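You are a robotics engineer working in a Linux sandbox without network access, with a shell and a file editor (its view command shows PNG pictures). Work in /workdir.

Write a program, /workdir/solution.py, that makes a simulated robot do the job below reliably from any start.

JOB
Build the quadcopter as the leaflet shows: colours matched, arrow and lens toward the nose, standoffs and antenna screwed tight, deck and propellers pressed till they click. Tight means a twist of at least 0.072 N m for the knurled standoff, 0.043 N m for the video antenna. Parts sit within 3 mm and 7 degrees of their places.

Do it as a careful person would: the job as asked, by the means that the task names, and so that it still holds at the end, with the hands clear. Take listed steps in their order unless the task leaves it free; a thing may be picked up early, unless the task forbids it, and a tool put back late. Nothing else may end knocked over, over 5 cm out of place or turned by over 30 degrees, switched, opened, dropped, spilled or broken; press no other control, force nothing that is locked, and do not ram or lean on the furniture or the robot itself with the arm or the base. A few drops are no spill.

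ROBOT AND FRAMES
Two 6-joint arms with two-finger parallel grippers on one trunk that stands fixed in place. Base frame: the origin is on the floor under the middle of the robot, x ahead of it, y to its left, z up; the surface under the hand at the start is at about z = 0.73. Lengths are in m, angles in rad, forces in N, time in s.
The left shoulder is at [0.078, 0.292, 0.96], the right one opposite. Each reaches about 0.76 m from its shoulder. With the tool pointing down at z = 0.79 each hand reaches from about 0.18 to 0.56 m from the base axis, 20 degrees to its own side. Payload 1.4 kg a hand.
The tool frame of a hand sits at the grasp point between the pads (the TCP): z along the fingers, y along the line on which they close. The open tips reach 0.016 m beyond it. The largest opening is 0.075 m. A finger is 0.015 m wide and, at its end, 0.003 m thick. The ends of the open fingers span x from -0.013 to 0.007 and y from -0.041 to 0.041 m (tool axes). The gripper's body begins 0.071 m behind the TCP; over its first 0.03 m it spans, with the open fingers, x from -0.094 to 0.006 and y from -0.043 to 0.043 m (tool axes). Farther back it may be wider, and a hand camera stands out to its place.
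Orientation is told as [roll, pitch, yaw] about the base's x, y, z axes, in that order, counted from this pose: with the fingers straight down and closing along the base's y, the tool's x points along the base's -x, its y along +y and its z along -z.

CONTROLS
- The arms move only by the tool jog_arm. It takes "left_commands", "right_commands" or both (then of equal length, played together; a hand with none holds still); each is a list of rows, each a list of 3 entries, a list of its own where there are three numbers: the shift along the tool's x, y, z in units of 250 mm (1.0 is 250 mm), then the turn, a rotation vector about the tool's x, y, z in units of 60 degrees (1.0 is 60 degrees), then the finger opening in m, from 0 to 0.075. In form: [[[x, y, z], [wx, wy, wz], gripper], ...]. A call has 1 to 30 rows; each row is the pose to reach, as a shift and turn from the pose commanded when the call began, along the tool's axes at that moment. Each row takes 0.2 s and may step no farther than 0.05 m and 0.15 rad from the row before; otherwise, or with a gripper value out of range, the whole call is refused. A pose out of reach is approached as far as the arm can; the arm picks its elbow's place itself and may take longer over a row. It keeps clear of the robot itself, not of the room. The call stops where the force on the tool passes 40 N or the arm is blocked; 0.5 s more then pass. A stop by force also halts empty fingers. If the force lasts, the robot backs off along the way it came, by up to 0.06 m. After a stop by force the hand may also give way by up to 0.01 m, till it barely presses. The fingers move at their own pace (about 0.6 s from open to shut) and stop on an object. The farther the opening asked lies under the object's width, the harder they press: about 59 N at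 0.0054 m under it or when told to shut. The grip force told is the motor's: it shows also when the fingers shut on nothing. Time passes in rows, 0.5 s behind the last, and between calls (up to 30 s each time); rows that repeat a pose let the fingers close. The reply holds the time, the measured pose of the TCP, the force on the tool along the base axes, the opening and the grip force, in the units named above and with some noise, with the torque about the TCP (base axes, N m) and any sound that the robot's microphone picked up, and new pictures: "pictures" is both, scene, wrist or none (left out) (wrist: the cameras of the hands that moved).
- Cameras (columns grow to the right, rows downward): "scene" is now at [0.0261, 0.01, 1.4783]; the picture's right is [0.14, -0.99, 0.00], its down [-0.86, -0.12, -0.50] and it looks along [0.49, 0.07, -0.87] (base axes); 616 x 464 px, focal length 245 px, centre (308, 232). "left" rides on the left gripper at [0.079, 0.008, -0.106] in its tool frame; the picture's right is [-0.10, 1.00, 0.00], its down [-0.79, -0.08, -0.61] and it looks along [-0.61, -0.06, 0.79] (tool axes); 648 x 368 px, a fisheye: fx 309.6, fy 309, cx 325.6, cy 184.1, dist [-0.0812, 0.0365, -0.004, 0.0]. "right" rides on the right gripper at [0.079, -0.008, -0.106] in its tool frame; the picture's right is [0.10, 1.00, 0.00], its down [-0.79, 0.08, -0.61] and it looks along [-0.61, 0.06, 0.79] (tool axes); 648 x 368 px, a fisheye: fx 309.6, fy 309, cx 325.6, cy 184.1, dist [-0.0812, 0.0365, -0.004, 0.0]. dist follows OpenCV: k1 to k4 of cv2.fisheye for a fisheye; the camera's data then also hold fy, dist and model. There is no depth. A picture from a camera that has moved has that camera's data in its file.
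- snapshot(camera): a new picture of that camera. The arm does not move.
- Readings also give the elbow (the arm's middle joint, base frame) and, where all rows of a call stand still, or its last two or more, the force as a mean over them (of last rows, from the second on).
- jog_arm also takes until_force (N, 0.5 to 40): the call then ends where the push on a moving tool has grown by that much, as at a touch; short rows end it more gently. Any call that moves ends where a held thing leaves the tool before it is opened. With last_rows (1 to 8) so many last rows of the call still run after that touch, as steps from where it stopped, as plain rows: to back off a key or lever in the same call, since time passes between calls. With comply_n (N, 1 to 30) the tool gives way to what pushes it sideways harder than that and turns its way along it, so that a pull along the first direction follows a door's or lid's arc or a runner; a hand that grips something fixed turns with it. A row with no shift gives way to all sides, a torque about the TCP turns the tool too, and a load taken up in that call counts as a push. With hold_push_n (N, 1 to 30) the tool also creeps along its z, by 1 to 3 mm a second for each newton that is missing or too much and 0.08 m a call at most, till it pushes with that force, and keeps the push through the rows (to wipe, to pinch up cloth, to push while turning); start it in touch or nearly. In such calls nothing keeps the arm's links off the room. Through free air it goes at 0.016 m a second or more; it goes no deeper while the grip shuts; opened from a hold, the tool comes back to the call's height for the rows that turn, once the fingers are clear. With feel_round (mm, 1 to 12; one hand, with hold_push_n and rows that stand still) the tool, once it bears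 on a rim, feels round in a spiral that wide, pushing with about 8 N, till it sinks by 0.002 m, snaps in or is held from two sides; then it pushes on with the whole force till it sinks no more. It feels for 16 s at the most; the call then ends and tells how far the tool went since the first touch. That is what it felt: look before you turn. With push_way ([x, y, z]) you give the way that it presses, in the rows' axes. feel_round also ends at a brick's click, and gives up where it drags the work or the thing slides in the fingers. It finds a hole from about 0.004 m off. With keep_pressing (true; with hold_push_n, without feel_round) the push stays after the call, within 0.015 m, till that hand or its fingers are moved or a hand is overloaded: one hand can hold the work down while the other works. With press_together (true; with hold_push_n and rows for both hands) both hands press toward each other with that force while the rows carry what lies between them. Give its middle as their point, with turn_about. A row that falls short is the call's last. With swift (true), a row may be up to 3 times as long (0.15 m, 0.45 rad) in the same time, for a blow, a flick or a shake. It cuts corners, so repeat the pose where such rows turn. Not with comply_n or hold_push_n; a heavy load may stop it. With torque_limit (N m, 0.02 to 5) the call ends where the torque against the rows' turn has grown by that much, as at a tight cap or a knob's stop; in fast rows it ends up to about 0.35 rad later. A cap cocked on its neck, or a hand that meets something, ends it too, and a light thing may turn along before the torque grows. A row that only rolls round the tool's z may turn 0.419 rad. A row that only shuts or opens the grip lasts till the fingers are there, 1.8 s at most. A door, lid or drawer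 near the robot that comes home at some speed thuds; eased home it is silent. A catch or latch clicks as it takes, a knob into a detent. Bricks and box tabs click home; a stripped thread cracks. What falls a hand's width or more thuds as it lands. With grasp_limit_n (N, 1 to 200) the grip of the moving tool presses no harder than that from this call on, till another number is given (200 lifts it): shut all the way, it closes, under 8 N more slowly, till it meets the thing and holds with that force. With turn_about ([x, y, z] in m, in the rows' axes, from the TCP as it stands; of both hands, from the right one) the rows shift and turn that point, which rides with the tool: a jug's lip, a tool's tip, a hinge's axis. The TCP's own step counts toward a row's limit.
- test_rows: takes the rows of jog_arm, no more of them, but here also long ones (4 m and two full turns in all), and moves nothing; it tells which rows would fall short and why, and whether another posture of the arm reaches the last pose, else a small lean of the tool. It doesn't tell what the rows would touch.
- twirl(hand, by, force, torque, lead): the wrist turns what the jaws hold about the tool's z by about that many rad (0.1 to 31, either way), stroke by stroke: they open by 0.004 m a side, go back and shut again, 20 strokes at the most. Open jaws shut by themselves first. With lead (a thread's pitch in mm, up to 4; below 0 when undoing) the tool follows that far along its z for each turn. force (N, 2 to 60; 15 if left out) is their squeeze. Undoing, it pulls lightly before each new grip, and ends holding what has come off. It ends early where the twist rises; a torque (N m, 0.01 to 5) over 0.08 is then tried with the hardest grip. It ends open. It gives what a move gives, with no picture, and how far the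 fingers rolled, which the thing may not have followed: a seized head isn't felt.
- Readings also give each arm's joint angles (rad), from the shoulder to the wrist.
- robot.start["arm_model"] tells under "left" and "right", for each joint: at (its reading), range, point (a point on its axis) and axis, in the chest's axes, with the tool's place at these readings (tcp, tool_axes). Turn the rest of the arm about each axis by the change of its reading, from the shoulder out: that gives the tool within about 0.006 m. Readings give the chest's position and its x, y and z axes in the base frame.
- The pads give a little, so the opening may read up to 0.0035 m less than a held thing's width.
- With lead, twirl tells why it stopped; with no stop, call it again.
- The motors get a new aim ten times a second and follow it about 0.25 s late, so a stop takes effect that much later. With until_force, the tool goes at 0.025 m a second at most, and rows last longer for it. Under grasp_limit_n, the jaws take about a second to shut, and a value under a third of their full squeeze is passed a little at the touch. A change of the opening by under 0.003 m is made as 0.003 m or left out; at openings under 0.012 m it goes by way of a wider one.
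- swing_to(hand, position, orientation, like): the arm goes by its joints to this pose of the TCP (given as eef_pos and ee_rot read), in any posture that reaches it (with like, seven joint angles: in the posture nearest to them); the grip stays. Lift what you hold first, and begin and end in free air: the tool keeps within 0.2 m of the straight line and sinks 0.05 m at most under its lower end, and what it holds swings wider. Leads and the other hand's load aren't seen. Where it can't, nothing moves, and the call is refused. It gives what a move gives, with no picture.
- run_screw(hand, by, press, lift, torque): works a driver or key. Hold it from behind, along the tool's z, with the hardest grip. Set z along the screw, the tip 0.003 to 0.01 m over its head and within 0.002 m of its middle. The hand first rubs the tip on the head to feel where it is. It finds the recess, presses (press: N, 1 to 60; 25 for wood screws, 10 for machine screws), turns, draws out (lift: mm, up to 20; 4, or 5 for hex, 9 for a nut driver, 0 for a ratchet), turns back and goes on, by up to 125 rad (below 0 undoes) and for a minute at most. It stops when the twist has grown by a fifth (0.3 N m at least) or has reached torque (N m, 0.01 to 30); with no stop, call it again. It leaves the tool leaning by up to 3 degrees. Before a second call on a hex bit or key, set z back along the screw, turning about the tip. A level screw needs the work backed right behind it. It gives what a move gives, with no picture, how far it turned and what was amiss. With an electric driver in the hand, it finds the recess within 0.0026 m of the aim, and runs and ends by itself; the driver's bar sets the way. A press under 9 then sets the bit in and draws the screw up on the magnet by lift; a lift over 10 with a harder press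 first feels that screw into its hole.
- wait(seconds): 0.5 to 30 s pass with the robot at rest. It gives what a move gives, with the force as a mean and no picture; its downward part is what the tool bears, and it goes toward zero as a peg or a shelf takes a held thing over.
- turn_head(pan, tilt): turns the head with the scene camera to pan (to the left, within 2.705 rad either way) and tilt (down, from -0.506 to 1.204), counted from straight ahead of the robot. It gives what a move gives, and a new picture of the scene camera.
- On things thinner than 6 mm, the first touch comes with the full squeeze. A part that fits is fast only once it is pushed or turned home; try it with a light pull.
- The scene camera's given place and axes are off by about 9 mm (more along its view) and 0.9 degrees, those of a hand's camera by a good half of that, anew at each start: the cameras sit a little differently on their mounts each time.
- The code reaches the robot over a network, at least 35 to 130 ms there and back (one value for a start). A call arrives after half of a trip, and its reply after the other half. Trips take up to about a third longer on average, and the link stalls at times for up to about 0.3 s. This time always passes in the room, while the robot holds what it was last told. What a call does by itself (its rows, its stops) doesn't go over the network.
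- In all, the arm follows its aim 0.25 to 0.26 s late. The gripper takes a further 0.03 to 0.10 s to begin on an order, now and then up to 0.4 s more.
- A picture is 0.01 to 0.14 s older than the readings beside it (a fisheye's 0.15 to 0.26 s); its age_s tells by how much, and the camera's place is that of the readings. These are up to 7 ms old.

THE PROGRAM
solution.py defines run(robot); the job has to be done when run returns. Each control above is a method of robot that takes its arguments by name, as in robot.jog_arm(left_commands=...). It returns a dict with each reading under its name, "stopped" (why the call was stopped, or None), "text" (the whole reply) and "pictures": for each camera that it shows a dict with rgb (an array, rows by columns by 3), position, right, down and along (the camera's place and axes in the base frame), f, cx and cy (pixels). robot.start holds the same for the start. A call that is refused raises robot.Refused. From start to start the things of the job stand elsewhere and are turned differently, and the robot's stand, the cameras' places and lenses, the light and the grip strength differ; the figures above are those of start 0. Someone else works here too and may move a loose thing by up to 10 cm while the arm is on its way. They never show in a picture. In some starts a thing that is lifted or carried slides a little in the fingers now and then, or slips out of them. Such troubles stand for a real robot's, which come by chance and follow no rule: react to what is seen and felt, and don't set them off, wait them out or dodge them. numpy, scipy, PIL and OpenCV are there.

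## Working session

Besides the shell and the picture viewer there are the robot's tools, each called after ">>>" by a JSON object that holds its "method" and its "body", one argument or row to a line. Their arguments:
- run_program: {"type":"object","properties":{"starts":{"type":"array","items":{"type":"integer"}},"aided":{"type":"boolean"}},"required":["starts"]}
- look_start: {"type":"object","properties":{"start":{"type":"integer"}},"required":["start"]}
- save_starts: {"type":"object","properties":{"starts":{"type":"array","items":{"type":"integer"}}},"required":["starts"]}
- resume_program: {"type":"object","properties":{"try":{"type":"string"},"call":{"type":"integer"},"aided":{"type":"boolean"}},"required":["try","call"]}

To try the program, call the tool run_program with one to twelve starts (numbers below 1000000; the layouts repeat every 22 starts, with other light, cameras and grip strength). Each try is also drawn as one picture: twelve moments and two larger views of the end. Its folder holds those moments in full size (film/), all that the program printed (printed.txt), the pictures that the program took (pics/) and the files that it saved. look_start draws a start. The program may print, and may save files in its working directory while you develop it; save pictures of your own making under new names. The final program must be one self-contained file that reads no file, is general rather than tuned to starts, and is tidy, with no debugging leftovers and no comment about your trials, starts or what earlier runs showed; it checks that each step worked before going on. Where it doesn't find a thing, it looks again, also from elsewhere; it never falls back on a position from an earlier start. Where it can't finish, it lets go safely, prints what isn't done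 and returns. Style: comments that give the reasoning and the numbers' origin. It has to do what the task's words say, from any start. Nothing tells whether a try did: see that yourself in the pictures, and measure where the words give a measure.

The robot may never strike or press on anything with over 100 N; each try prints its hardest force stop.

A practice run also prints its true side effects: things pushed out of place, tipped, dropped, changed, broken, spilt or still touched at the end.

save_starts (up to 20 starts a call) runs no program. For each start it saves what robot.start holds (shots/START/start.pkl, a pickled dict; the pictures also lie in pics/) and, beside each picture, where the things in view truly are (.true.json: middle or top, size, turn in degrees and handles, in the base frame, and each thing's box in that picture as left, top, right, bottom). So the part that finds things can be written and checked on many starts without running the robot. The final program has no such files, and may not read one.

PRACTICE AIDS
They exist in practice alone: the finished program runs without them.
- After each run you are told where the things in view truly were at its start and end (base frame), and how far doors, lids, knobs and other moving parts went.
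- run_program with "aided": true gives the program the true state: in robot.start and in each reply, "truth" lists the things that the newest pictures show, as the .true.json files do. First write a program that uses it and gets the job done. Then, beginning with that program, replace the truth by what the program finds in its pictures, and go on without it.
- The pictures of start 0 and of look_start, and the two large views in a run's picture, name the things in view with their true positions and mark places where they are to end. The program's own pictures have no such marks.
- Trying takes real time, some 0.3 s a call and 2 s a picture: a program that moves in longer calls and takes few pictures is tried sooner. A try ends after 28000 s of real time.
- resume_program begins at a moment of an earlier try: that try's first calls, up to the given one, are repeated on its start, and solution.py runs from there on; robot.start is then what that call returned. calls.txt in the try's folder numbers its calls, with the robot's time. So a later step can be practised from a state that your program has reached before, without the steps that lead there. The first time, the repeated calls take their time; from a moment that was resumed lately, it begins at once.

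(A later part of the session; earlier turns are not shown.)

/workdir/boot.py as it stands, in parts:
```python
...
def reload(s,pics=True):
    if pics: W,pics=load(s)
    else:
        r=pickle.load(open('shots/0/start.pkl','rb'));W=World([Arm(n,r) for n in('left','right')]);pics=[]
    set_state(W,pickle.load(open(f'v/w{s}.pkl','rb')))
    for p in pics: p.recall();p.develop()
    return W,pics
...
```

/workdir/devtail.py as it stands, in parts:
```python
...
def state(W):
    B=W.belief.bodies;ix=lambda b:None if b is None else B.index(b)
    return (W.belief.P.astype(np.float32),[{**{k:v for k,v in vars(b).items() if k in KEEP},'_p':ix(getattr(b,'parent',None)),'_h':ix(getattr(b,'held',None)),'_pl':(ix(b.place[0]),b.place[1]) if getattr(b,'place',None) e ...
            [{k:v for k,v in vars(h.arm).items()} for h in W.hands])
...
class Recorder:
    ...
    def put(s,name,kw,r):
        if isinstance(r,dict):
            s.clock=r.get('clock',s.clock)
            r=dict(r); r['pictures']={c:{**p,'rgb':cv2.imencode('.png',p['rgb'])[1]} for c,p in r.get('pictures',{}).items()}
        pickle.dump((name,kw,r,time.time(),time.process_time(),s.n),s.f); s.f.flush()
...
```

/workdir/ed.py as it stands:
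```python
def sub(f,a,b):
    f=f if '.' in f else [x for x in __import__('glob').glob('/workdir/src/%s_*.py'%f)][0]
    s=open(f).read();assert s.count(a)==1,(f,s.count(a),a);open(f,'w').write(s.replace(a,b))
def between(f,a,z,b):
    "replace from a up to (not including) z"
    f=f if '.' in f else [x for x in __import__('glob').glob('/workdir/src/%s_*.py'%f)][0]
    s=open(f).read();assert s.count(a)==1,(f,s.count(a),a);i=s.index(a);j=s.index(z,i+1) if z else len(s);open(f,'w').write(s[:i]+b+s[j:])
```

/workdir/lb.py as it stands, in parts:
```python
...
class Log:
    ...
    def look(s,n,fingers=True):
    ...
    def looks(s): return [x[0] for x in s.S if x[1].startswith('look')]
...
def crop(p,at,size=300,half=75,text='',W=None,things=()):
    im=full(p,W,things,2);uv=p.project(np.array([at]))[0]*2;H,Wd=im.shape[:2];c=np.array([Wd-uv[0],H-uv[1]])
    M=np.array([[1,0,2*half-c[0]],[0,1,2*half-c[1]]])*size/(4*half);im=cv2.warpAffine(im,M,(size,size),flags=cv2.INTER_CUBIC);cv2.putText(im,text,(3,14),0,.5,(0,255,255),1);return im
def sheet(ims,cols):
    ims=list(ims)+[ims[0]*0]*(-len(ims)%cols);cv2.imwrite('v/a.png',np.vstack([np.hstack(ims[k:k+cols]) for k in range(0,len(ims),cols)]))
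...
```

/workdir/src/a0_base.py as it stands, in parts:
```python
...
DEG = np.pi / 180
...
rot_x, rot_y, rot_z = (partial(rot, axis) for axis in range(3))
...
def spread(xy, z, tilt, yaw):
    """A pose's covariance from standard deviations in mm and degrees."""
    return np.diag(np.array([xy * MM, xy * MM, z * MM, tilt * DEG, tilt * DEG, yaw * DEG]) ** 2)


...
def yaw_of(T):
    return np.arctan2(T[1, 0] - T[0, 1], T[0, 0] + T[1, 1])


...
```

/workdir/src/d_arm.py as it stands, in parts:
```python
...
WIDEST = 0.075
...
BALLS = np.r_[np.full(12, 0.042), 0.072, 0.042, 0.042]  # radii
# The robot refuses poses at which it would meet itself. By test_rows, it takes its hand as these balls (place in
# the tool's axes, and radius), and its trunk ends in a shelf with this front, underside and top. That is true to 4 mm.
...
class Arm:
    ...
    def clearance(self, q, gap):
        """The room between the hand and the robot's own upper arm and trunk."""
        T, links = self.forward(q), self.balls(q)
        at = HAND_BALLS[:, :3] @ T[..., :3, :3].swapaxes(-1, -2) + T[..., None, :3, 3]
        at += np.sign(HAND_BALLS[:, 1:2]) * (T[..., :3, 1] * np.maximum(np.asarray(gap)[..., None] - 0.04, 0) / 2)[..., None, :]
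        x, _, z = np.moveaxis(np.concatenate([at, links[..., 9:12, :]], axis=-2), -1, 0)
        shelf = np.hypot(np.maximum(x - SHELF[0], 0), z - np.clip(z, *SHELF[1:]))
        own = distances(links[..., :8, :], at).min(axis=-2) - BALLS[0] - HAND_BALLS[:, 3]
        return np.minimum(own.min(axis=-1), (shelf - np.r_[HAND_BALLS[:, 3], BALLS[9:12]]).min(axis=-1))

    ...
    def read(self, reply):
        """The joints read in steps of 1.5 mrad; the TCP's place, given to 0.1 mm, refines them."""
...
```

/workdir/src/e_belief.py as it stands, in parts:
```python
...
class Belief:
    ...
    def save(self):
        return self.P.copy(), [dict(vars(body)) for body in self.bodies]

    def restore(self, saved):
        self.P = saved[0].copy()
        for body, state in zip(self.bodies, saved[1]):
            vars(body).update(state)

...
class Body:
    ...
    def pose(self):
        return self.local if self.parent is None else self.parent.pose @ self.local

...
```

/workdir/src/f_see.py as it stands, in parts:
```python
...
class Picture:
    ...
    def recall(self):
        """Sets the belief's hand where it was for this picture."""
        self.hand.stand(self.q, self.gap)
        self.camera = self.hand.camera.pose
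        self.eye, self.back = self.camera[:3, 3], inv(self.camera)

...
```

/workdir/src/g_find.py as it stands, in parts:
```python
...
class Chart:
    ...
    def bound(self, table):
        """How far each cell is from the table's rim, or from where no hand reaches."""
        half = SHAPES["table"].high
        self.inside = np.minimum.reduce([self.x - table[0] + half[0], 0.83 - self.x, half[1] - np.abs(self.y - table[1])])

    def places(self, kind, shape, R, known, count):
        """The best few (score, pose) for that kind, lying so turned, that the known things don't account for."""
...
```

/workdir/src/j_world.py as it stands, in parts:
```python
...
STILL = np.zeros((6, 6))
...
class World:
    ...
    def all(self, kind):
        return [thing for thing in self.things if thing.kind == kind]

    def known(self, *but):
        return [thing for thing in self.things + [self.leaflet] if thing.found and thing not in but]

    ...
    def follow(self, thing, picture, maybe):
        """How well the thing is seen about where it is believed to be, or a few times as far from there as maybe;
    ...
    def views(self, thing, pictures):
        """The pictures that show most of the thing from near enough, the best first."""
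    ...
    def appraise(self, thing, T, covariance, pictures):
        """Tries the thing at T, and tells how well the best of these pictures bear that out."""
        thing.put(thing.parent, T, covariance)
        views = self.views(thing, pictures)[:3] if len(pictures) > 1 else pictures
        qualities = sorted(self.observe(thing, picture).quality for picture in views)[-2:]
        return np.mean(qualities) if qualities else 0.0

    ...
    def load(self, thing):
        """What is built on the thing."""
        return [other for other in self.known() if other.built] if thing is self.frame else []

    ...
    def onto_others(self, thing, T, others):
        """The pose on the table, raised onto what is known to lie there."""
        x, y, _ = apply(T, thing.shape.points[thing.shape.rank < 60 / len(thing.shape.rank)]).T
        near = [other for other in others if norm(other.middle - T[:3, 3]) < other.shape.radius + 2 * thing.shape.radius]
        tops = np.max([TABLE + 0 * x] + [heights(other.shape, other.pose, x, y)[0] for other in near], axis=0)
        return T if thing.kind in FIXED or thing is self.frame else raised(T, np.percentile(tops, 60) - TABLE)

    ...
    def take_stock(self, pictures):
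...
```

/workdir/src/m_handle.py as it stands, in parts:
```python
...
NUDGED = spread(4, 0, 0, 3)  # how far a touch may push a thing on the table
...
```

>>> {"method": "run_program", "body": {
  "starts": [24,41,37,38]
}}

```text
start 24: the program ran to its end; ended at 177 s after 121 calls; force stops 0; side effects: none; picture: runs/018_start24/film.png
truly, at the start (base frame, m): quadcopter frame middle [0.354, -0.122, 0.745], turned -84.0 degrees; red motor arm middle [0.342, -0.018, 0.748], turned -176.0 degrees; blue motor arm middle [0.289, 0.095, 0.748], turned -68.0 degrees; red motor arm middle [0.21, 0.082, 0.748], turned 87.0 degrees; blue motor arm middle [0.622, 0.341, 0.748], turned -180.0 degrees; arm clamp plate middle [0.339, -0.319, 0.754], turned 8.0 degrees; green power board middle [0.188, -0.117, 0.734], turned 147.0 degrees; flight controller middle [0.325, -0.336, 0.736], turned -121.0 degrees; nose camera middle [0.474, -0.134, 0.741], turned -143.0 degrees; radio receiver middle [0.233, -0.237, 0.739], turned 90.0 degrees; small flight battery middle [0.481, -0.346, 0.743], turned -78.0 degrees; red propeller middle [0.204, 0.258, 0.739], turned 80.0 degrees; blue propeller middle [0.279, 0.442, 0.739], turned 175.0 degrees; red propeller middle [0.332, 0.374, 0.739], turned -165.0 degrees; blue propeller middle [0.426, 0.276, 0.739], turned -29.0 degrees; knurled standoff middle [0.561, -0.346, 0.736], turned 0.0 degrees
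truly, at the end (base frame, m): quadcopter frame middle [0.354, -0.122, 0.745], turned -84.0 degrees; red motor arm middle [0.342, -0.018, 0.748], turned -176.0 degrees; blue motor arm middle [0.289, 0.095, 0.748], turned -68.0 degrees; red motor arm middle [0.21, 0.082, 0.748], turned 87.0 degrees; blue motor arm middle [0.622, 0.341, 0.748], turned -180.0 degrees; arm clamp plate middle [0.394, 0.091, 0.743], turned 60.0 degrees; green power board middle [0.189, -0.116, 0.734], turned 147.0 degrees; flight controller middle [0.325, -0.336, 0.736], turned -121.0 degrees; nose camera middle [0.474, -0.134, 0.741], turned -143.0 degrees; radio receiver middle [0.233, -0.237, 0.739], turned 90.0 degrees; small flight battery middle [0.481, -0.346, 0.743], turned -78.0 degrees; red propeller middle [0.204, 0.258, 0.739], turned 80.0 degrees; blue propeller middle [0.279, 0.442, 0.739], turned 175.0 degrees; red propeller middle [0.332, 0.374, 0.739], turned -165.0 degrees; blue propeller middle [0.426, 0.276, 0.739], turned -29.0 degrees; knurled standoff middle [0.561, -0.346, 0.736], turned 0.0 degrees
clamp plate True; flight controller True; power board True;

start 41: the program ran to its end; ended at 143 s after 73 calls; force stops 0; side effects: none; picture: runs/018_start41/film.png
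truly, at the start (base frame, m): quadcopter frame middle [0.53, 0.104, 0.745], turned 44.0 degrees; red motor arm middle [0.345, 0.121, 0.748], turned -90.0 degrees; blue motor arm middle [0.65, 0.265, 0.748], turned 167.0 degrees; red motor arm middle [0.278, 0.34, 0.748], turned 15.0 degrees; blue motor arm middle [0.51, 0.311, 0.754], turned 87.0 degrees; arm clamp plate middle [0.402, -0.186, 0.753], turned 49.0 degrees; green power board middle [0.24, 0.095, 0.734], turned 15.0 degrees; flight controller middle [0.266, -0.097, 0.736], turned 162.0 degrees; nose camera middle [0.409, 0.038, 0.741], turned 126.0 degrees; radio receiver middle [0.252, -0.291, 0.739], turned -102.0 degrees; small flight battery middle [0.455, -0.065, 0.743], turned 34.0 degrees; red propeller middle [0.282, 0.41, 0.739], turned 10.0 degrees; blue propeller middle [0.31, 0.455, 0.739], turned 179.0 degrees; red propeller middle [0.605, 0.353, 0.739], turned -26.0 degrees; blue propeller middle [0.464, 0.479, 0.739], turned -8.0 degrees; knurled standoff middle [0.301, -0.313, 0.736], turned 130.0 degrees
truly, at the end (base frame, m): quadcopter frame middle [0.53, 0.104, 0.745], turned 44.0 degrees; red motor arm middle [0.345, 0.121, 0.748], turned -90.0 degrees; blue motor arm middle [0.65, 0.265, 0.748], turned 167.0 degrees; red motor arm middle [0.278, 0.34, 0.748], turned 15.0 degrees; blue motor arm middle [0.51, 0.311, 0.754], turned 87.0 degrees; arm clamp plate middle [0.402, -0.186, 0.752], turned 48.0 degrees; green power board middle [0.24, 0.095, 0.734], turned 15.0 degrees; flight controller middle [0.266, -0.098, 0.736], turned 162.0 degrees; nose camera middle [0.409, 0.038, 0.741], turned 126.0 degrees; radio receiver middle [0.252, -0.291, 0.739], turned -102.0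 degrees; small flight battery middle [0.455, -0.065, 0.743], turned 34.0 degrees; red propeller middle [0.282, 0.41, 0.739], turned 10.0 degrees; blue propeller middle [0.31, 0.455, 0.739], turned 179.0 degrees; red propeller middle [0.605, 0.353, 0.739], turned -26.0 degrees; blue propeller middle [0.464, 0.479, 0.739], turned -8.0 degrees; knurled standoff middle [0.301, -0.313, 0.736], turned 130.0 degrees
43 the fingers missed the clamp plate | 52 the fingers missed the clamp plate | clamp plate False; flight controller True; power board True;

start 37: the program ran to its end; ended at 198 s after 113 calls; force stops 0; side effects: none; picture: runs/018_start37/film.png
truly, at the start (base frame, m): quadcopter frame middle [0.522, -0.003, 0.745], turned 81.0 degrees; red motor arm middle [0.319, -0.091, 0.748], turned 149.0 degrees; blue motor arm middle [0.495, 0.204, 0.754], turned 90.0 degrees; red motor arm middle [0.323, 0.231, 0.748], turned 42.0 degrees; blue motor arm middle [0.667, 0.206, 0.748], turned 3.0 degrees; arm clamp plate middle [0.377, -0.338, 0.752], turned 103.0 degrees; green power board middle [0.39, -0.355, 0.734], turned -90.0 degrees; flight controller middle [0.587, -0.173, 0.736], turned 116.0 degrees; nose camera middle [0.298, -0.205, 0.741], turned 58.0 degrees; radio receiver middle [0.657, -0.386, 0.739], turned -136.0 degrees; small flight battery middle [0.555, -0.401, 0.743], turned -27.0 degrees; red propeller middle [0.36, 0.331, 0.739], turned 16.0 degrees; blue propeller middle [0.377, 0.424, 0.739], turned 18.0 degrees; red propeller middle [0.525, 0.299, 0.739], turned -1.0 degrees; blue propeller middle [0.564, 0.36, 0.739], turned 15.0 degrees; knurled standoff middle [0.292, -0.505, 0.736], turned -82.0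 degrees
truly, at the end (base frame, m): quadcopter frame middle [0.522, -0.003, 0.745], turned 81.0 degrees; red motor arm middle [0.319, -0.091, 0.748], turned 149.0 degrees; blue motor arm middle [0.495, 0.204, 0.754], turned 90.0 degrees; red motor arm middle [0.323, 0.231, 0.748], turned 42.0 degrees; blue motor arm middle [0.667, 0.206, 0.748], turned 3.0 degrees; arm clamp plate middle [0.343, 0.009, 0.743], turned 150.0 degrees; green power board middle [0.331, -0.378, 0.734], turned -89.0 degrees; flight controller middle [0.587, -0.174, 0.736], turned 117.0 degrees; nose camera middle [0.298, -0.205, 0.741], turned 58.0 degrees; radio receiver middle [0.657, -0.386, 0.739], turned -136.0 degrees; small flight battery middle [0.555, -0.401, 0.743], turned -27.0 degrees; red propeller middle [0.36, 0.331, 0.739], turned 16.0 degrees; blue propeller middle [0.377, 0.424, 0.739], turned 18.0 degrees; red propeller middle [0.525, 0.299, 0.739], turned -1.0 degrees; blue propeller middle [0.564, 0.36, 0.739], turned 15.0 degrees; knurled standoff middle [0.292, -0.505, 0.736], turned -82.0 degrees
clamp plate True; flight controller True; 95 the power board isn't where it was | power board True;

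start 38: the program ran to its end; ended at 139 s after 71 calls; force stops 0; side effects: none; picture: runs/018_start38/film.png
truly, at the start (base frame, m): quadcopter frame middle [0.294, -0.031, 0.745], turned 10.0 degrees; red motor arm middle [0.563, 0.127, 0.748], turned 88.0 degrees; blue motor arm middle [0.259, 0.289, 0.748], turned 103.0 degrees; red motor arm middle [0.352, 0.151, 0.748], turned -17.0 degrees; blue motor arm middle [0.4, 0.332, 0.748], turned -6.0 degrees; arm clamp plate middle [0.256, -0.396, 0.75], turned -32.0 degrees; green power board middle [0.381, 0.007, 0.734], turned 119.0 degrees; flight controller middle [0.289, -0.368, 0.736], turned -87.0 degrees; nose camera middle [0.655, -0.434, 0.741], turned -81.0 degrees; radio receiver middle [0.298, -0.24, 0.739], turned -9.0 degrees; small flight battery middle [0.504, 0.009, 0.743], turned 33.0 degrees; red propeller middle [0.703, 0.418, 0.739], turned 17.0 degrees; blue propeller middle [0.355, 0.472, 0.739], turned -14.0 degrees; red propeller middle [0.54, 0.416, 0.739], turned 0.0 degrees; blue propeller middle [0.631, 0.276, 0.739], turned 126.0 degrees; knurled standoff middle [0.597, -0.363, 0.736], turned -17.0 degrees
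truly, at the end (base frame, m): quadcopter frame middle [0.294, -0.031, 0.745], turned 10.0 degrees; red motor arm middle [0.563, 0.127, 0.748], turned 88.0 degrees; blue motor arm middle [0.259, 0.289, 0.748], turned 103.0 degrees; red motor arm middle [0.352, 0.151, 0.748], turned -17.0 degrees; blue motor arm middle [0.4, 0.332, 0.748], turned -6.0 degrees; arm clamp plate middle [0.348, 0.08, 0.743], turned -152.0 degrees; green power board middle [0.38, 0.009, 0.734], turned 119.0 degrees; flight controller middle [0.289, -0.367, 0.736], turned -87.0 degrees; nose camera middle [0.655, -0.434, 0.741], turned -81.0 degrees; radio receiver middle [0.298, -0.24, 0.739], turned -9.0 degrees; small flight battery middle [0.504, 0.009, 0.743], turned 33.0 degrees; red propeller middle [0.703, 0.418, 0.739], turned 17.0 degrees; blue propeller middle [0.355, 0.472, 0.739], turned -14.0 degrees; red propeller middle [0.54, 0.416, 0.739], turned 0.0 degrees; blue propeller middle [0.631, 0.276, 0.739], turned 126.0 degrees; knurled standoff middle [0.597, -0.363, 0.736], turned -17.0 degrees
clamp plate True; flight controller True; power board True;
```

```bash
cd /workdir; grep "row" runs/018_start24/log.txt | cut -c1-200;  ./lq 018_24 56 200 150 | grep -v -e "row" | head -50; echo; ./lq 018_41 0 55 170
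```

```text
36 63 0.075 0.075 3 (row 14: the arm would meet the robot's body; short by 0.008 m and 0.0 rad; no clear postu [31, 21, 11, 1, -9, -19, -20, -20, -20, -20]
37 63 0.075 0.075 1 (row 11: the arm would meet the robot's body; short by 0.009 m and 0.0 rad; no clear postu [16, 7, -1, -9, -15, -20, -20, -20, -20, -20]
38 63 0.075 0.012 3 (row 14: the arm would meet the robot's body; short by 0.008 m and 0.0 rad; no clear postu [31, 21, 11, 1, -9, -19, -20, -20, -20, -20]
39 63 0.075 0.012 1 (row 11: the arm would meet the robot's body; short by 0.009 m and 0.0 rad; no clear postu [16, 7, -1, -9, -15, -20, -20, -20, -20, -20]
42 66 0.043 0.043 3 (row 15: the arm would meet the robot's body; short by 0.004 m and 0.0 rad; no clear postu [31, 21, 11, 1, -9, -19, -20, -20, -20, -20]
43 66 0.043 0.043 1 (row 13: the arm would meet the robot's body; short by 0.012 m and 0.0 rad; no clear postu [16, 7, -1, -9, -15, -20, -20, -20, -20, -20]
44 66 0.043 0.075 3 (row 15: the arm would meet the robot's body; short by 0.004 m and 0.0 rad; no clear postu [31, 21, 11, 1, -9, -19, -20, -20, -20, -20]
45 66 0.043 0.075 1 (row 13: the arm would meet the robot's body; short by 0.012 m and 0.0 rad; no clear postu [16, 7, -1, -9, -15, -20, -20, -20, -20, -20]
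48 68 0.012 0.012 3 (row 17: the arm would meet the robot's body; short by 0.01 m and 0.0 rad; no clear postur [31, 21, 11, 1, -9, -19, -20, -20, -20, -20]
49 68 0.012 0.012 1 (row 14: the arm would meet the robot's body; short by 0.006 m and 0.0 rad; no clear postu [16, 7, -1, -9, -15, -20, -20, -20, -20, -20]
50 68 0.012 0.075 3 (row 17: the arm would meet the robot's body; short by 0.01 m and 0.0 rad; no clear postur [31, 21, 11, 1, -9, -19, -20, -20, -20, -20]
51 68 0.012 0.075 1 (row 14: the arm would meet the robot's body; short by 0.006 m and 0.0 rad; no clear postu [16, 7, -1, -9, -15, -20, -20, -20, -20, -20]
58 descended 1 [-1.1 -0.6 -1.2] F [0.0 -0.3 1.2]
59 gripped, gap 57.0 of 58.0
63 fit clamp plate q0.58 n355 [0.2 -0.1 -0.8][-0.4 0.0 0.1]
65 descended 1 [-0.3 -0.9 2.8] F [-1.4 -1.0 3.2]
69 fit clamp plate q0.92 n289 [0.8 0.1 -0.1][0.0 -0.3 0.3]
69 STEP flight controller cpu 46
69 look_everywhere
103 missing []
103 plan flight controller [313 -339 736] right lean 0 cost 1.4 to 0 [313 -339 730] pad [0.0 0.0 9.6] w 36
107 fit flight controller q0.83 n198 [-0.7 -0.2 -0.2][0.1 -0.1 0.3]
109 descended 1 [-0.7 0.7 -0.4] F [0.3 0.4 0.9]
110 gripped, gap 34.8 of 36.0
112 STEP power board cpu 55
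112 plan power board [177 -119 734] right lean 15 cost 5.2 to 0 [177 -119 730] pad [-16.0 0.0 10.0] w 36
115 fit power board q0.83 n430 [0.1 -0.5 -0.0][0.0 -0.2 -0.1]
117 descended 1 [0.1 -0.1 -0.9] F [-0.3 0.0 -0.6]
118 gripped, gap 35.4 of 36.0
120 STEP withdraw cpu 59

0 STEP set_up cpu 2
33 found clamp plate 0.56
33 STEP clamp plate cpu 44
33 plan clamp plate [484 -188 752] right lean 14 cost 6.3 to None [300 10 730] pad [-0.0 -13.5 6.5] w 58
36 fit clamp plate q0.43 n200 SHIFT [8.9 -2.6 2.5][0.2 1.5 2.2]
36 fit clamp plate q0.43 n196 [0.0 0.0 0.0][0.0 0.0 0.0]
36 plan clamp plate [477 -190 748] right lean 13 cost 6.7 to None [300 10 730] pad [-0.0 -20.2 6.5] w 58
38 fit clamp plate q0.44 n199 [-0.5 -0.1 0.2][-0.2 -0.1 0.3]
38 fit clamp plate q0.43 n197 [0.0 0.0 0.0][0.0 0.0 0.0]
41 descended 2 [0.0 0.6 -1.5] F [-1.2 -0.7 1.1]
43 TROUBLE the fingers missed the clamp plate
43 STEP clamp plate cpu 50
44 plan clamp plate [477 -190 748] right lean 6 cost 8.8 to None [300 10 730] pad [-0.0 -13.5 7.4] w 58
47 fit clamp plate q0.43 n184 [-2.4 1.1 -0.7][0.3 -0.5 -0.3]
47 fit clamp plate q0.44 n241 [0.0 0.0 0.0][0.0 0.0 0.0]
50 descended 2 [-2.5 -0.0 -4.4] F [-2.4 -0.9 0.2]
52 TROUBLE the fingers missed the clamp plate
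52 STEP flight controller cpu 52
53 plan flight controller [259 -95 736] right lean 15 cost 1.5 to 0 [259 -95 730] pad [0.0 0.0 11.3] w 36
```

```bash
cd /workdir && cat > e2.py <<'EOF'
exec(open('lb.py').read())
L=Log('018_41');print(L.looks());ims=[]
for n in L.looks()[:2]:
    W,h,p=L.look(n);t=W.all('clamp plate')[0];print(W.follow(t,p,NUDGED),t.pose.round(3),t.middle);ims+=[crop(p,t.middle,450,110,str(n)),crop(p,t.middle,450,110,str(n),W,[t]+W.all('stand'))]
sheet(ims,2)
EOF
./py e2.py
```

```text
[35, 37, 45, 54, 64]
0.42661891065601704 [[ 0.16 -0.97 -0.19  0.48]
 [ 0.98  0.14  0.12 -0.19]
 [-0.09 -0.2   0.97  0.73]
 [ 0.    0.    0.    1.  ]] [ 0.48 -0.19  0.75]
0.4358832395862187 [[ 0.16 -0.97 -0.19  0.48]
 [ 0.98  0.14  0.11 -0.19]
 [-0.08 -0.21  0.97  0.73]
 [ 0.    0.    0.    1.  ]] [ 0.48 -0.19  0.75]
```

View /workdir/v/a.png

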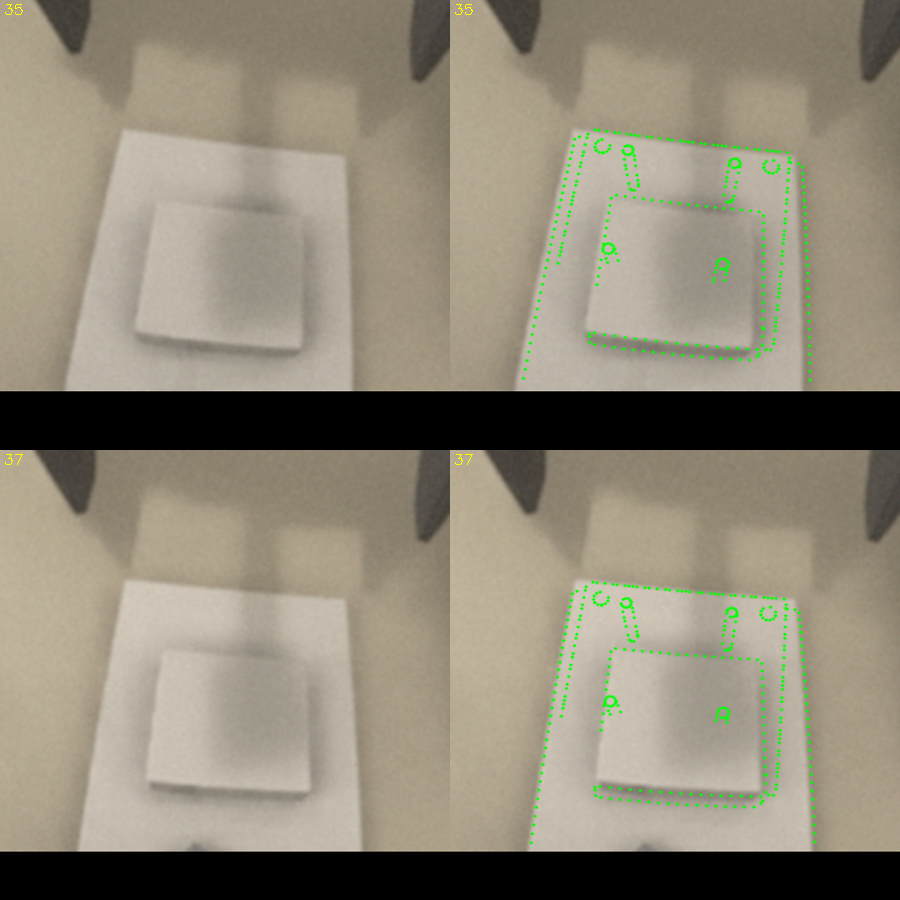

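```bash
cd /workdir && cat > e1.py <<'EOF'
from ed import *
sub('d','np.maximum(np.asarray(gap)[..., None] - 0.04, 0) / 2','(np.maximum(np.asarray(gap)[..., None], 0.04) - WIDEST) / 2')
sub('d','it takes its hand as these balls (place in','it takes its open hand as these balls (place in')
EOF
./py e1.py; cat > e2.py <<'EOF'
exec(open('lb.py').read())
ims=[]
for s,run in ((41,'018'),(63,'015')):
    W,pics=load(s,run);W.take_stock(pics);t=W.all('clamp plate')[0];print(s,t.found,t.quality,t.middle,t.hints)
    pickle.dump(state(W),open(f'v/w{s}.pkl','wb'))
    st=W.all('stand')[0];print('stand',st.middle,yaw_of(st.pose)/DEG,st.quality)
    chart=Chart(pics);chart.bound(W.table);known=W.known(t)
    for sc,T in chart.places(t.kind,t.shape,np.eye(3),known,8):
        b=W.belief.save();q=W.appraise(t,W.onto_others(t,T,known),spread(3,3,3,5),pics);print('  %.2f'%sc,T[:2,3],round(yaw_of(T)/DEG),'q %.2f'%q,t.middle,'tilt %.0f'%np.degrees(np.arccos(t.pose[2,2])));W.belief.restore(b)
    t.put(None,pose(rot_z(49*DEG),(.396,-.186,.74)),STILL)
    for p in W.views(t,pics)[:3]: p.recall();ims.append(crop(p,t.middle,400,50,str(s),W,[st]))
sheet(ims,3)
EOF
./py e2.py
```

```text
41 True 0.5818633335781818 [ 0.49 -0.19  0.74] [array([ 0.49, -0.19,  0.75]), array([ 0.33, -0.18,  0.75])]
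stand [ 0.41 -0.19  0.74] 174.30499136690122 0.8793770691922054
  0.76 [ 0.49 -0.19] 87 q 0.52 [ 0.49 -0.19  0.75] tilt 2
  0.69 [ 0.49 -0.21] 67 q 0.41 [ 0.49 -0.21  0.75] tilt 0
  0.68 [ 0.39 -0.2 ] 7 q 0.38 [ 0.39 -0.2   0.75] tilt 0
  0.67 [ 0.47 -0.31] 73 q 0.33 [ 0.47 -0.31  0.75] tilt 0
  0.63 [ 0.33 -0.19] 0 q 0.61 [ 0.34 -0.19  0.75] tilt 1
  0.60 [0.5  0.25] 27 q 0.26 [0.5  0.25 0.75] tilt 0
  0.59 [ 0.33 -0.17] 0 q 0.60 [ 0.34 -0.17  0.74] tilt 3
  0.59 [ 0.49 -0.32] 73 q 0.28 [ 0.49 -0.32  0.75] tilt 0
63 False 0.0 [0.   0.   0.01] [array([ 0.49, -0.19,  0.74]), array([ 0.39, -0.2 ,  0.75])]
stand [ 0.41 -0.19  0.74] 174.28007309560715 0.9225684360367457
  0.74 [ 0.49 -0.19] 87 q 0.46 [ 0.49 -0.19  0.75] tilt 0
  0.69 [ 0.49 -0.21] 67 q 0.42 [ 0.49 -0.21  0.75] tilt 0
  0.68 [ 0.39 -0.2 ] 7 q 0.45 [ 0.39 -0.2   0.74] tilt 0
  0.64 [0.5  0.25] 40 q 0.23 [0.5  0.25 0.75] tilt 0
  0.64 [ 0.33 -0.19] 0 q 0.54 [ 0.33 -0.19  0.74] tilt 1
  0.62 [ 0.48 -0.31] 80 q 0.27 [ 0.48 -0.31  0.75] tilt 0
  0.58 [ 0.51 -0.2 ] 27 q 0.32 [ 0.51 -0.2   0.75] tilt 0
  0.58 [ 0.37 -0.2 ] 20 q 0.39 [ 0.37 -0.2   0.74] tilt 0
```

View /workdir/v/a.png

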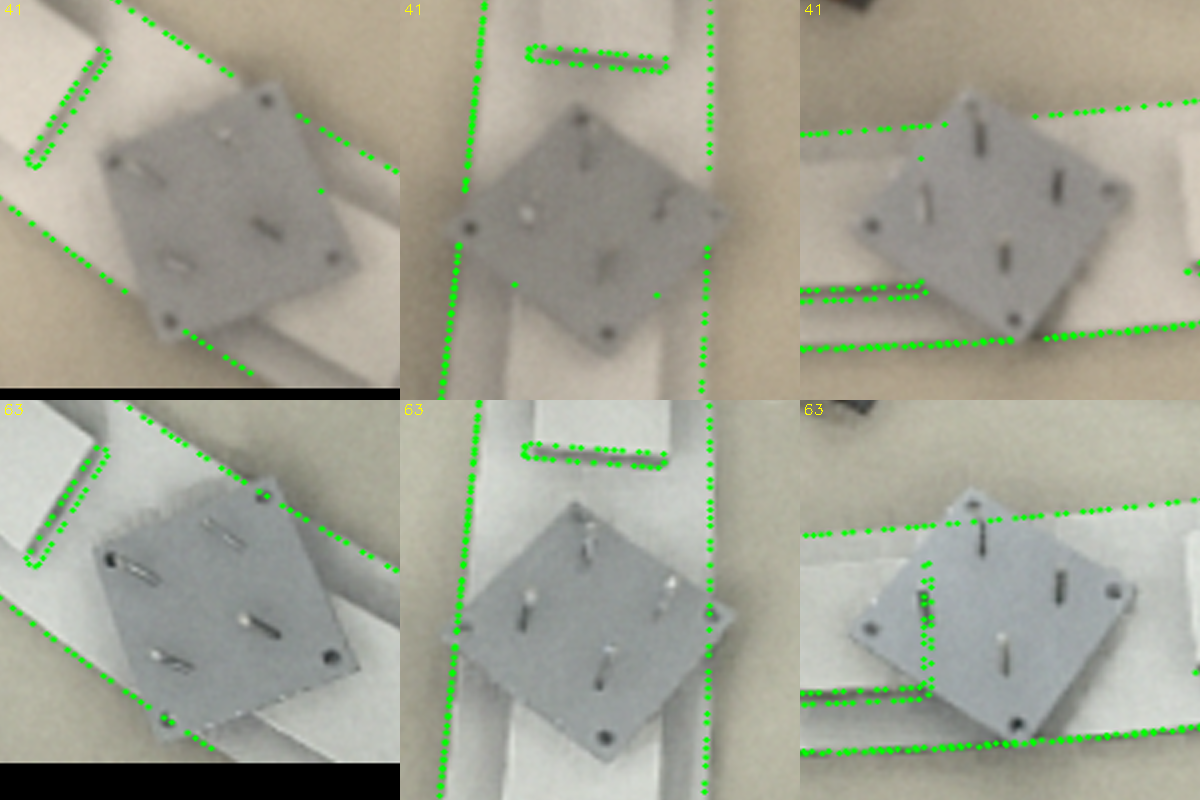

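```bash
cd /workdir; wc -l src/*.py
```

```text
   103 src/a0_base.py
    31 src/aa_paint.py
   100 src/b_solid.py
   136 src/c_parts.py
   157 src/d_arm.py
   179 src/e_belief.py
   271 src/f_see.py
   153 src/g_find.py
   135 src/h_ground.py
   101 src/i_grips.py
   305 src/j_world.py
   287 src/k_plan.py
   207 src/l_drive.py
   253 src/m_handle.py
   312 src/n_build.py
  2730 total
```

```bash
cd /workdir; cat src/g_find.py; cat e2.py
```

```text
# ---------------------------------------------------------------------------
# Finding things: the pictures are laid over each other on a chart of the table,
# each shape's view from above is tried all over it, and the best places are
# checked by fitting the shape's edges.
# ---------------------------------------------------------------------------

CELL = 0.003
LEVELS = np.array([0, 8, 16, 24, 36, 60]) * MM


def heights(shape, T, x, y):
    """The height and paint of a shape's top at these places; -1 and 0 beside it."""
    eye = apply(T, shape.middle) + 8 * UP
    rays = unit(np.stack([x - eye[0], y - eye[1], np.full(x.shape, -8.0)], axis=-1)).reshape(-1, 3)
    depth, paint, _ = cast([(shape, T)], eye, rays)
    return np.where(depth < 9, eye[2] + depth * rays[:, 2], -1).reshape(x.shape), paint.reshape(x.shape)


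def resting(shape, R):
    """The pose so turned with its middle over the origin and its lowest point at z = 0."""
    middle = R @ shape.middle
    return pose(R, (-middle[0], -middle[1], -(shape.corners @ R[2]).min()))


def pattern(shape, T):
    """For each paint seen from above, and for the table around: points on it, their levels, and its weight."""
    fine = max(0.0015, shape.radius / 50)
    x, y = np.meshgrid(*[np.arange(-shape.radius - 0.012, shape.radius + 0.012, fine)] * 2, indexing="ij")
    z, paint = heights(shape, T, x, y)
    beside = cv2.distanceTransform((z < 0).astype(np.uint8), cv2.DIST_L2, 3) * fine
    groups = []
    for k in np.unique(paint):
        mask = (paint == k) & (z < 0.09) if k else (beside > 0.004) & (beside < 0.006 + fine)
        inner = cv2.erode(mask.astype(np.uint8), np.ones((2, 2), np.uint8)) > 0
        if not k or inner.sum() * fine ** 2 > 20e-6:
            i = np.flatnonzero(inner if k else mask)
            weight = len(i) ** 0.25
            i = i[np.argsort(np.arange(len(i)) * 0.618034 % 1)[:36]]
            groups.append((k, np.c_[x.flat[i], y.flat[i]], np.abs(z.flat[i][:, None] - LEVELS).argmin(axis=1), weight))
    return groups


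class Chart:
    def __init__(self, pictures, low=(0.08, -0.72), high=(1.04, 0.72)):
        self.x, self.y = np.meshgrid(*[np.arange(a, b, CELL, dtype=np.float32) for a, b in zip(low, high)], indexing="ij")
        self.views, self.sights, self.layers = [], {}, {}
        self.inside = np.ones(self.x.shape)
        for picture in pictures:
            picture.recall()
            self.views.append((picture, picture.back.astype(np.float32), picture.free()))

    def blend(self, value_at, level=0, unseen=0.0):
        """A value for each cell at that level, from the values at its pixels in the pictures. Near views count most."""
        if level not in self.sights:
            points = np.dstack([self.x, self.y, np.full_like(self.x, TABLE + LEVELS[level])])
            self.sights[level] = []
            for picture, back, free in self.views:
                P = cv2.transform(points, back[:3])
                uv = picture.lens.project(P).astype(np.float32)
                weight = picture.lens.shows(uv) * sample(free, uv, cv2.INTER_NEAREST) * (0.16 / (P * P).sum(axis=2)) ** 3
                self.sights[level].append((picture, uv, weight))
        total = sum(weight * value_at(picture, uv) for picture, uv, weight in self.sights[level])
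        return (total + 0.025 * unseen) / (sum(weight for _, _, weight in self.sights[level]) + 0.025)

    def layer(self, paint, level):
        """How surely each cell has that paint at that level."""
        if (paint, level) not in self.layers:
            self.layers[paint, level] = self.blend(lambda picture, uv: picture.likeness(paint, uv), level, 0.2)
        return self.layers[paint, level]

    def taken(self, things, paint=None):
        """The cells that these things cover, or only their parts that look like that paint. The leaflet shows all paints."""
        mask = np.zeros(self.x.shape, np.uint8)
        for thing in things:
            for hull, own in zip(thing.shape.hulls, thing.shape.paint):
                if paint is None or ALIKE[paint, own] or thing.kind == "leaflet":
                    cells = (apply(thing.pose, hull)[:, 1::-1] - (self.y[0, 0], self.x[0, 0])) / CELL
                    cv2.fillConvexPoly(mask, cv2.convexHull(np.rint(cells).astype(np.int32)), 1)
        return (cv2.dilate(mask, np.ones((3, 3), np.uint8)) > 0) | (self.inside < -0.012)

    def bound(self, table):
        """How far each cell is from the table's rim, or from where no hand reaches."""
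        half = SHAPES["table"].high
        self.inside = np.minimum.reduce([self.x - table[0] + half[0], 0.83 - self.x, half[1] - np.abs(self.y - table[1])])

    def places(self, kind, shape, R, known, count):
        """The best few (score, pose) for that kind, lying so turned, that the known things don't account for."""
        rest, rivals = resting(shape, R), [thing for thing in known if thing.kind not in FLAT or kind in FLAT]
        groups, taken = pattern(shape, rest), self.taken(known)
        main = max(groups[1:], key=lambda group: group[3])[0]
        pad = int(shape.radius / CELL) + 6
        stacks, possible = [], np.pad(np.ones(taken.shape, bool), pad)
        for paint, points, levels, _ in groups:
            used, levels[:] = np.unique(levels, return_inverse=True)
            if paint:
                stack = np.where(self.taken(rivals, paint), 0.2, [self.layer(paint, level) for level in used])
            else:
                stack = [np.where(self.taken(rivals, main), 0.6, np.minimum(np.where(taken, 0.6, self.layer(0, 0)), 1.1 - self.layer(main, 0)))]
            stacks.append(np.pad(np.array(stack, np.float32), ((0, 0), (pad, pad), (pad, pad))))
            reach = 2 * int(np.linalg.norm(points, axis=1).min() / CELL) + 5
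            possible &= cv2.dilate(stacks[-1].max(axis=0), np.ones((reach, reach), np.uint8)) > 0.4
        cells = np.flatnonzero(possible)
        period = 2 * np.pi / (SYMMETRY.get(kind, 1) if R[2, 2] > 0.9 else 1)
        yaws = np.arange(0, period, min(0.005 / shape.radius, 0.2))
        scores = np.zeros((len(yaws), len(cells)), np.float32)
        for (_, points, levels, weight), stack in zip(groups, stacks):
            for score, yaw in zip(scores, yaws):
                offsets = np.rint(points @ rot_z(yaw)[:2, :2].T / CELL).astype(int) @ (stack.shape[2], 1) + levels * stack[0].size
                score += weight * np.log(sum(stack.take(cells + offset) for offset in offsets) / len(offsets) + 0.05)
        scores = np.exp(scores / sum(group[3] for group in groups)) - 0.05
        at = np.c_[np.unravel_index(cells, possible.shape)] * CELL + (self.x[0, 0], self.y[0, 0]) - pad * CELL
        best, found = scores.max(axis=0) - 4 * np.maximum(0.025 - np.pad(self.inside, pad, "edge").flat[cells], 0), []
        while len(found) < count and len(cells) and best.max() > 0.3:
            i = best.argmax()
            found.append((best[i], pose(rot_z(yaws[scores[:, i].argmax()]), (*at[i], TABLE)) @ rest))
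            apart = np.linalg.norm(at - at[i], axis=1)
            best = np.where(apart < 0.008 + shape.radius / 4, 0, best - 0.04 * (apart < 0.1))
        return found

    def table(self):
        """The middle of the table's top. Its sides are where its colour is inside but not outside; toward the
        robot the floor may be as bright as the table, but it is bluer."""
        across = self.layer(0, 0)[(self.x[:, 0] > 0.32) & (self.x[:, 0] < 0.7)].mean(axis=0)
        side = np.r_[np.full(6, -1.0), np.ones(6), np.zeros(int(SHAPES["table"].high[1] / CELL) - 6)]
        y = self.y[0, np.convolve(across - 0.5, np.r_[side, side[::-1]], "same").argmax()]
        hue = np.median(self.blend(lambda picture, uv: sample(picture.hue[..., 1], uv))[:, np.abs(self.y[0] - y) < 0.38], axis=1)
        near = self.x[(hue < -0.022) & (self.x[:, 0] < 0.34), 0].max(initial=0.14)
        return np.array([near + SHAPES["table"].high[0], y, TABLE])


def find_leaflet(pictures):
    """The pose at which the leaflet's figures are darkest against its blank spots."""
    spots = np.array([(0, y, z) for y, z in FIGURES + BLANKS]) @ LEAFLET_LEAN.T * MM
    best, reach = np.array([0.66, 0.0, 0.0]), np.array([0.2, 0.28, 0.5])
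    for counts in ((41, 57, 17), (9, 9, 9)):
        tries = best + reach * np.stack(np.meshgrid(*[np.linspace(-1, 1, n) for n in counts]), axis=-1).reshape(-1, 3)
        c, s = np.cos(tries[:, 2:]), np.sin(tries[:, 2:])
        points = np.dstack([tries[:, :1] + c * spots[:, 0] - s * spots[:, 1], tries[:, 1:2] + s * spots[:, 0] + c * spots[:, 1],
                            TABLE + 0 * c + spots[:, 2]]).astype(np.float32).reshape(counts[0], -1, 3)
        total, weight = 0, 0.3
        for picture in pictures:
            picture.recall()
            if picture.camera[0, 2] > 0.4 and picture.eye[0] > 0.2:
                uv = picture.lens.project(cv2.transform(points, picture.back[:3]))
                seen = picture.lens.shows(uv) * sample(picture.free(), uv, cv2.INTER_NEAREST)
                darkness = cv2.GaussianBlur(picture.level, (0, 0), 12) - cv2.GaussianBlur(picture.level, (0, 0), 3)
                total, weight = total + seen * np.clip(sample(darkness, uv), -0.08, 0.15), weight + seen
        darkness = (total / weight).reshape(len(tries), -1)
        score = darkness[:, :len(FIGURES)].mean(axis=1) - darkness[:, len(FIGURES):].mean(axis=1)
        best, reach = tries[score.argmax()], 3 * reach / counts
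    return pose(rot_z(best[2]), (*best[:2], TABLE))
exec(open('lb.py').read())
ims=[]
for s,run in ((41,'018'),(63,'015')):
    W,pics=load(s,run);W.take_stock(pics);t=W.all('clamp plate')[0];print(s,t.found,t.quality,t.middle,t.hints)
    pickle.dump(state(W),open(f'v/w{s}.pkl','wb'))
    st=W.all('stand')[0];print('stand',st.middle,yaw_of(st.pose)/DEG,st.quality)
    chart=Chart(pics);chart.bound(W.table);known=W.known(t)
    for sc,T in chart.places(t.kind,t.shape,np.eye(3),known,8):
        b=W.belief.save();q=W.appraise(t,W.onto_others(t,T,known),spread(3,3,3,5),pics);print('  %.2f'%sc,T[:2,3],round(yaw_of(T)/DEG),'q %.2f'%q,t.middle,'tilt %.0f'%np.degrees(np.arccos(t.pose[2,2])));W.belief.restore(b)
    t.put(None,pose(rot_z(49*DEG),(.396,-.186,.74)),STILL)
    for p in W.views(t,pics)[:3]: p.recall();ims.append(crop(p,t.middle,400,50,str(s),W,[st]))
sheet(ims,3)
```

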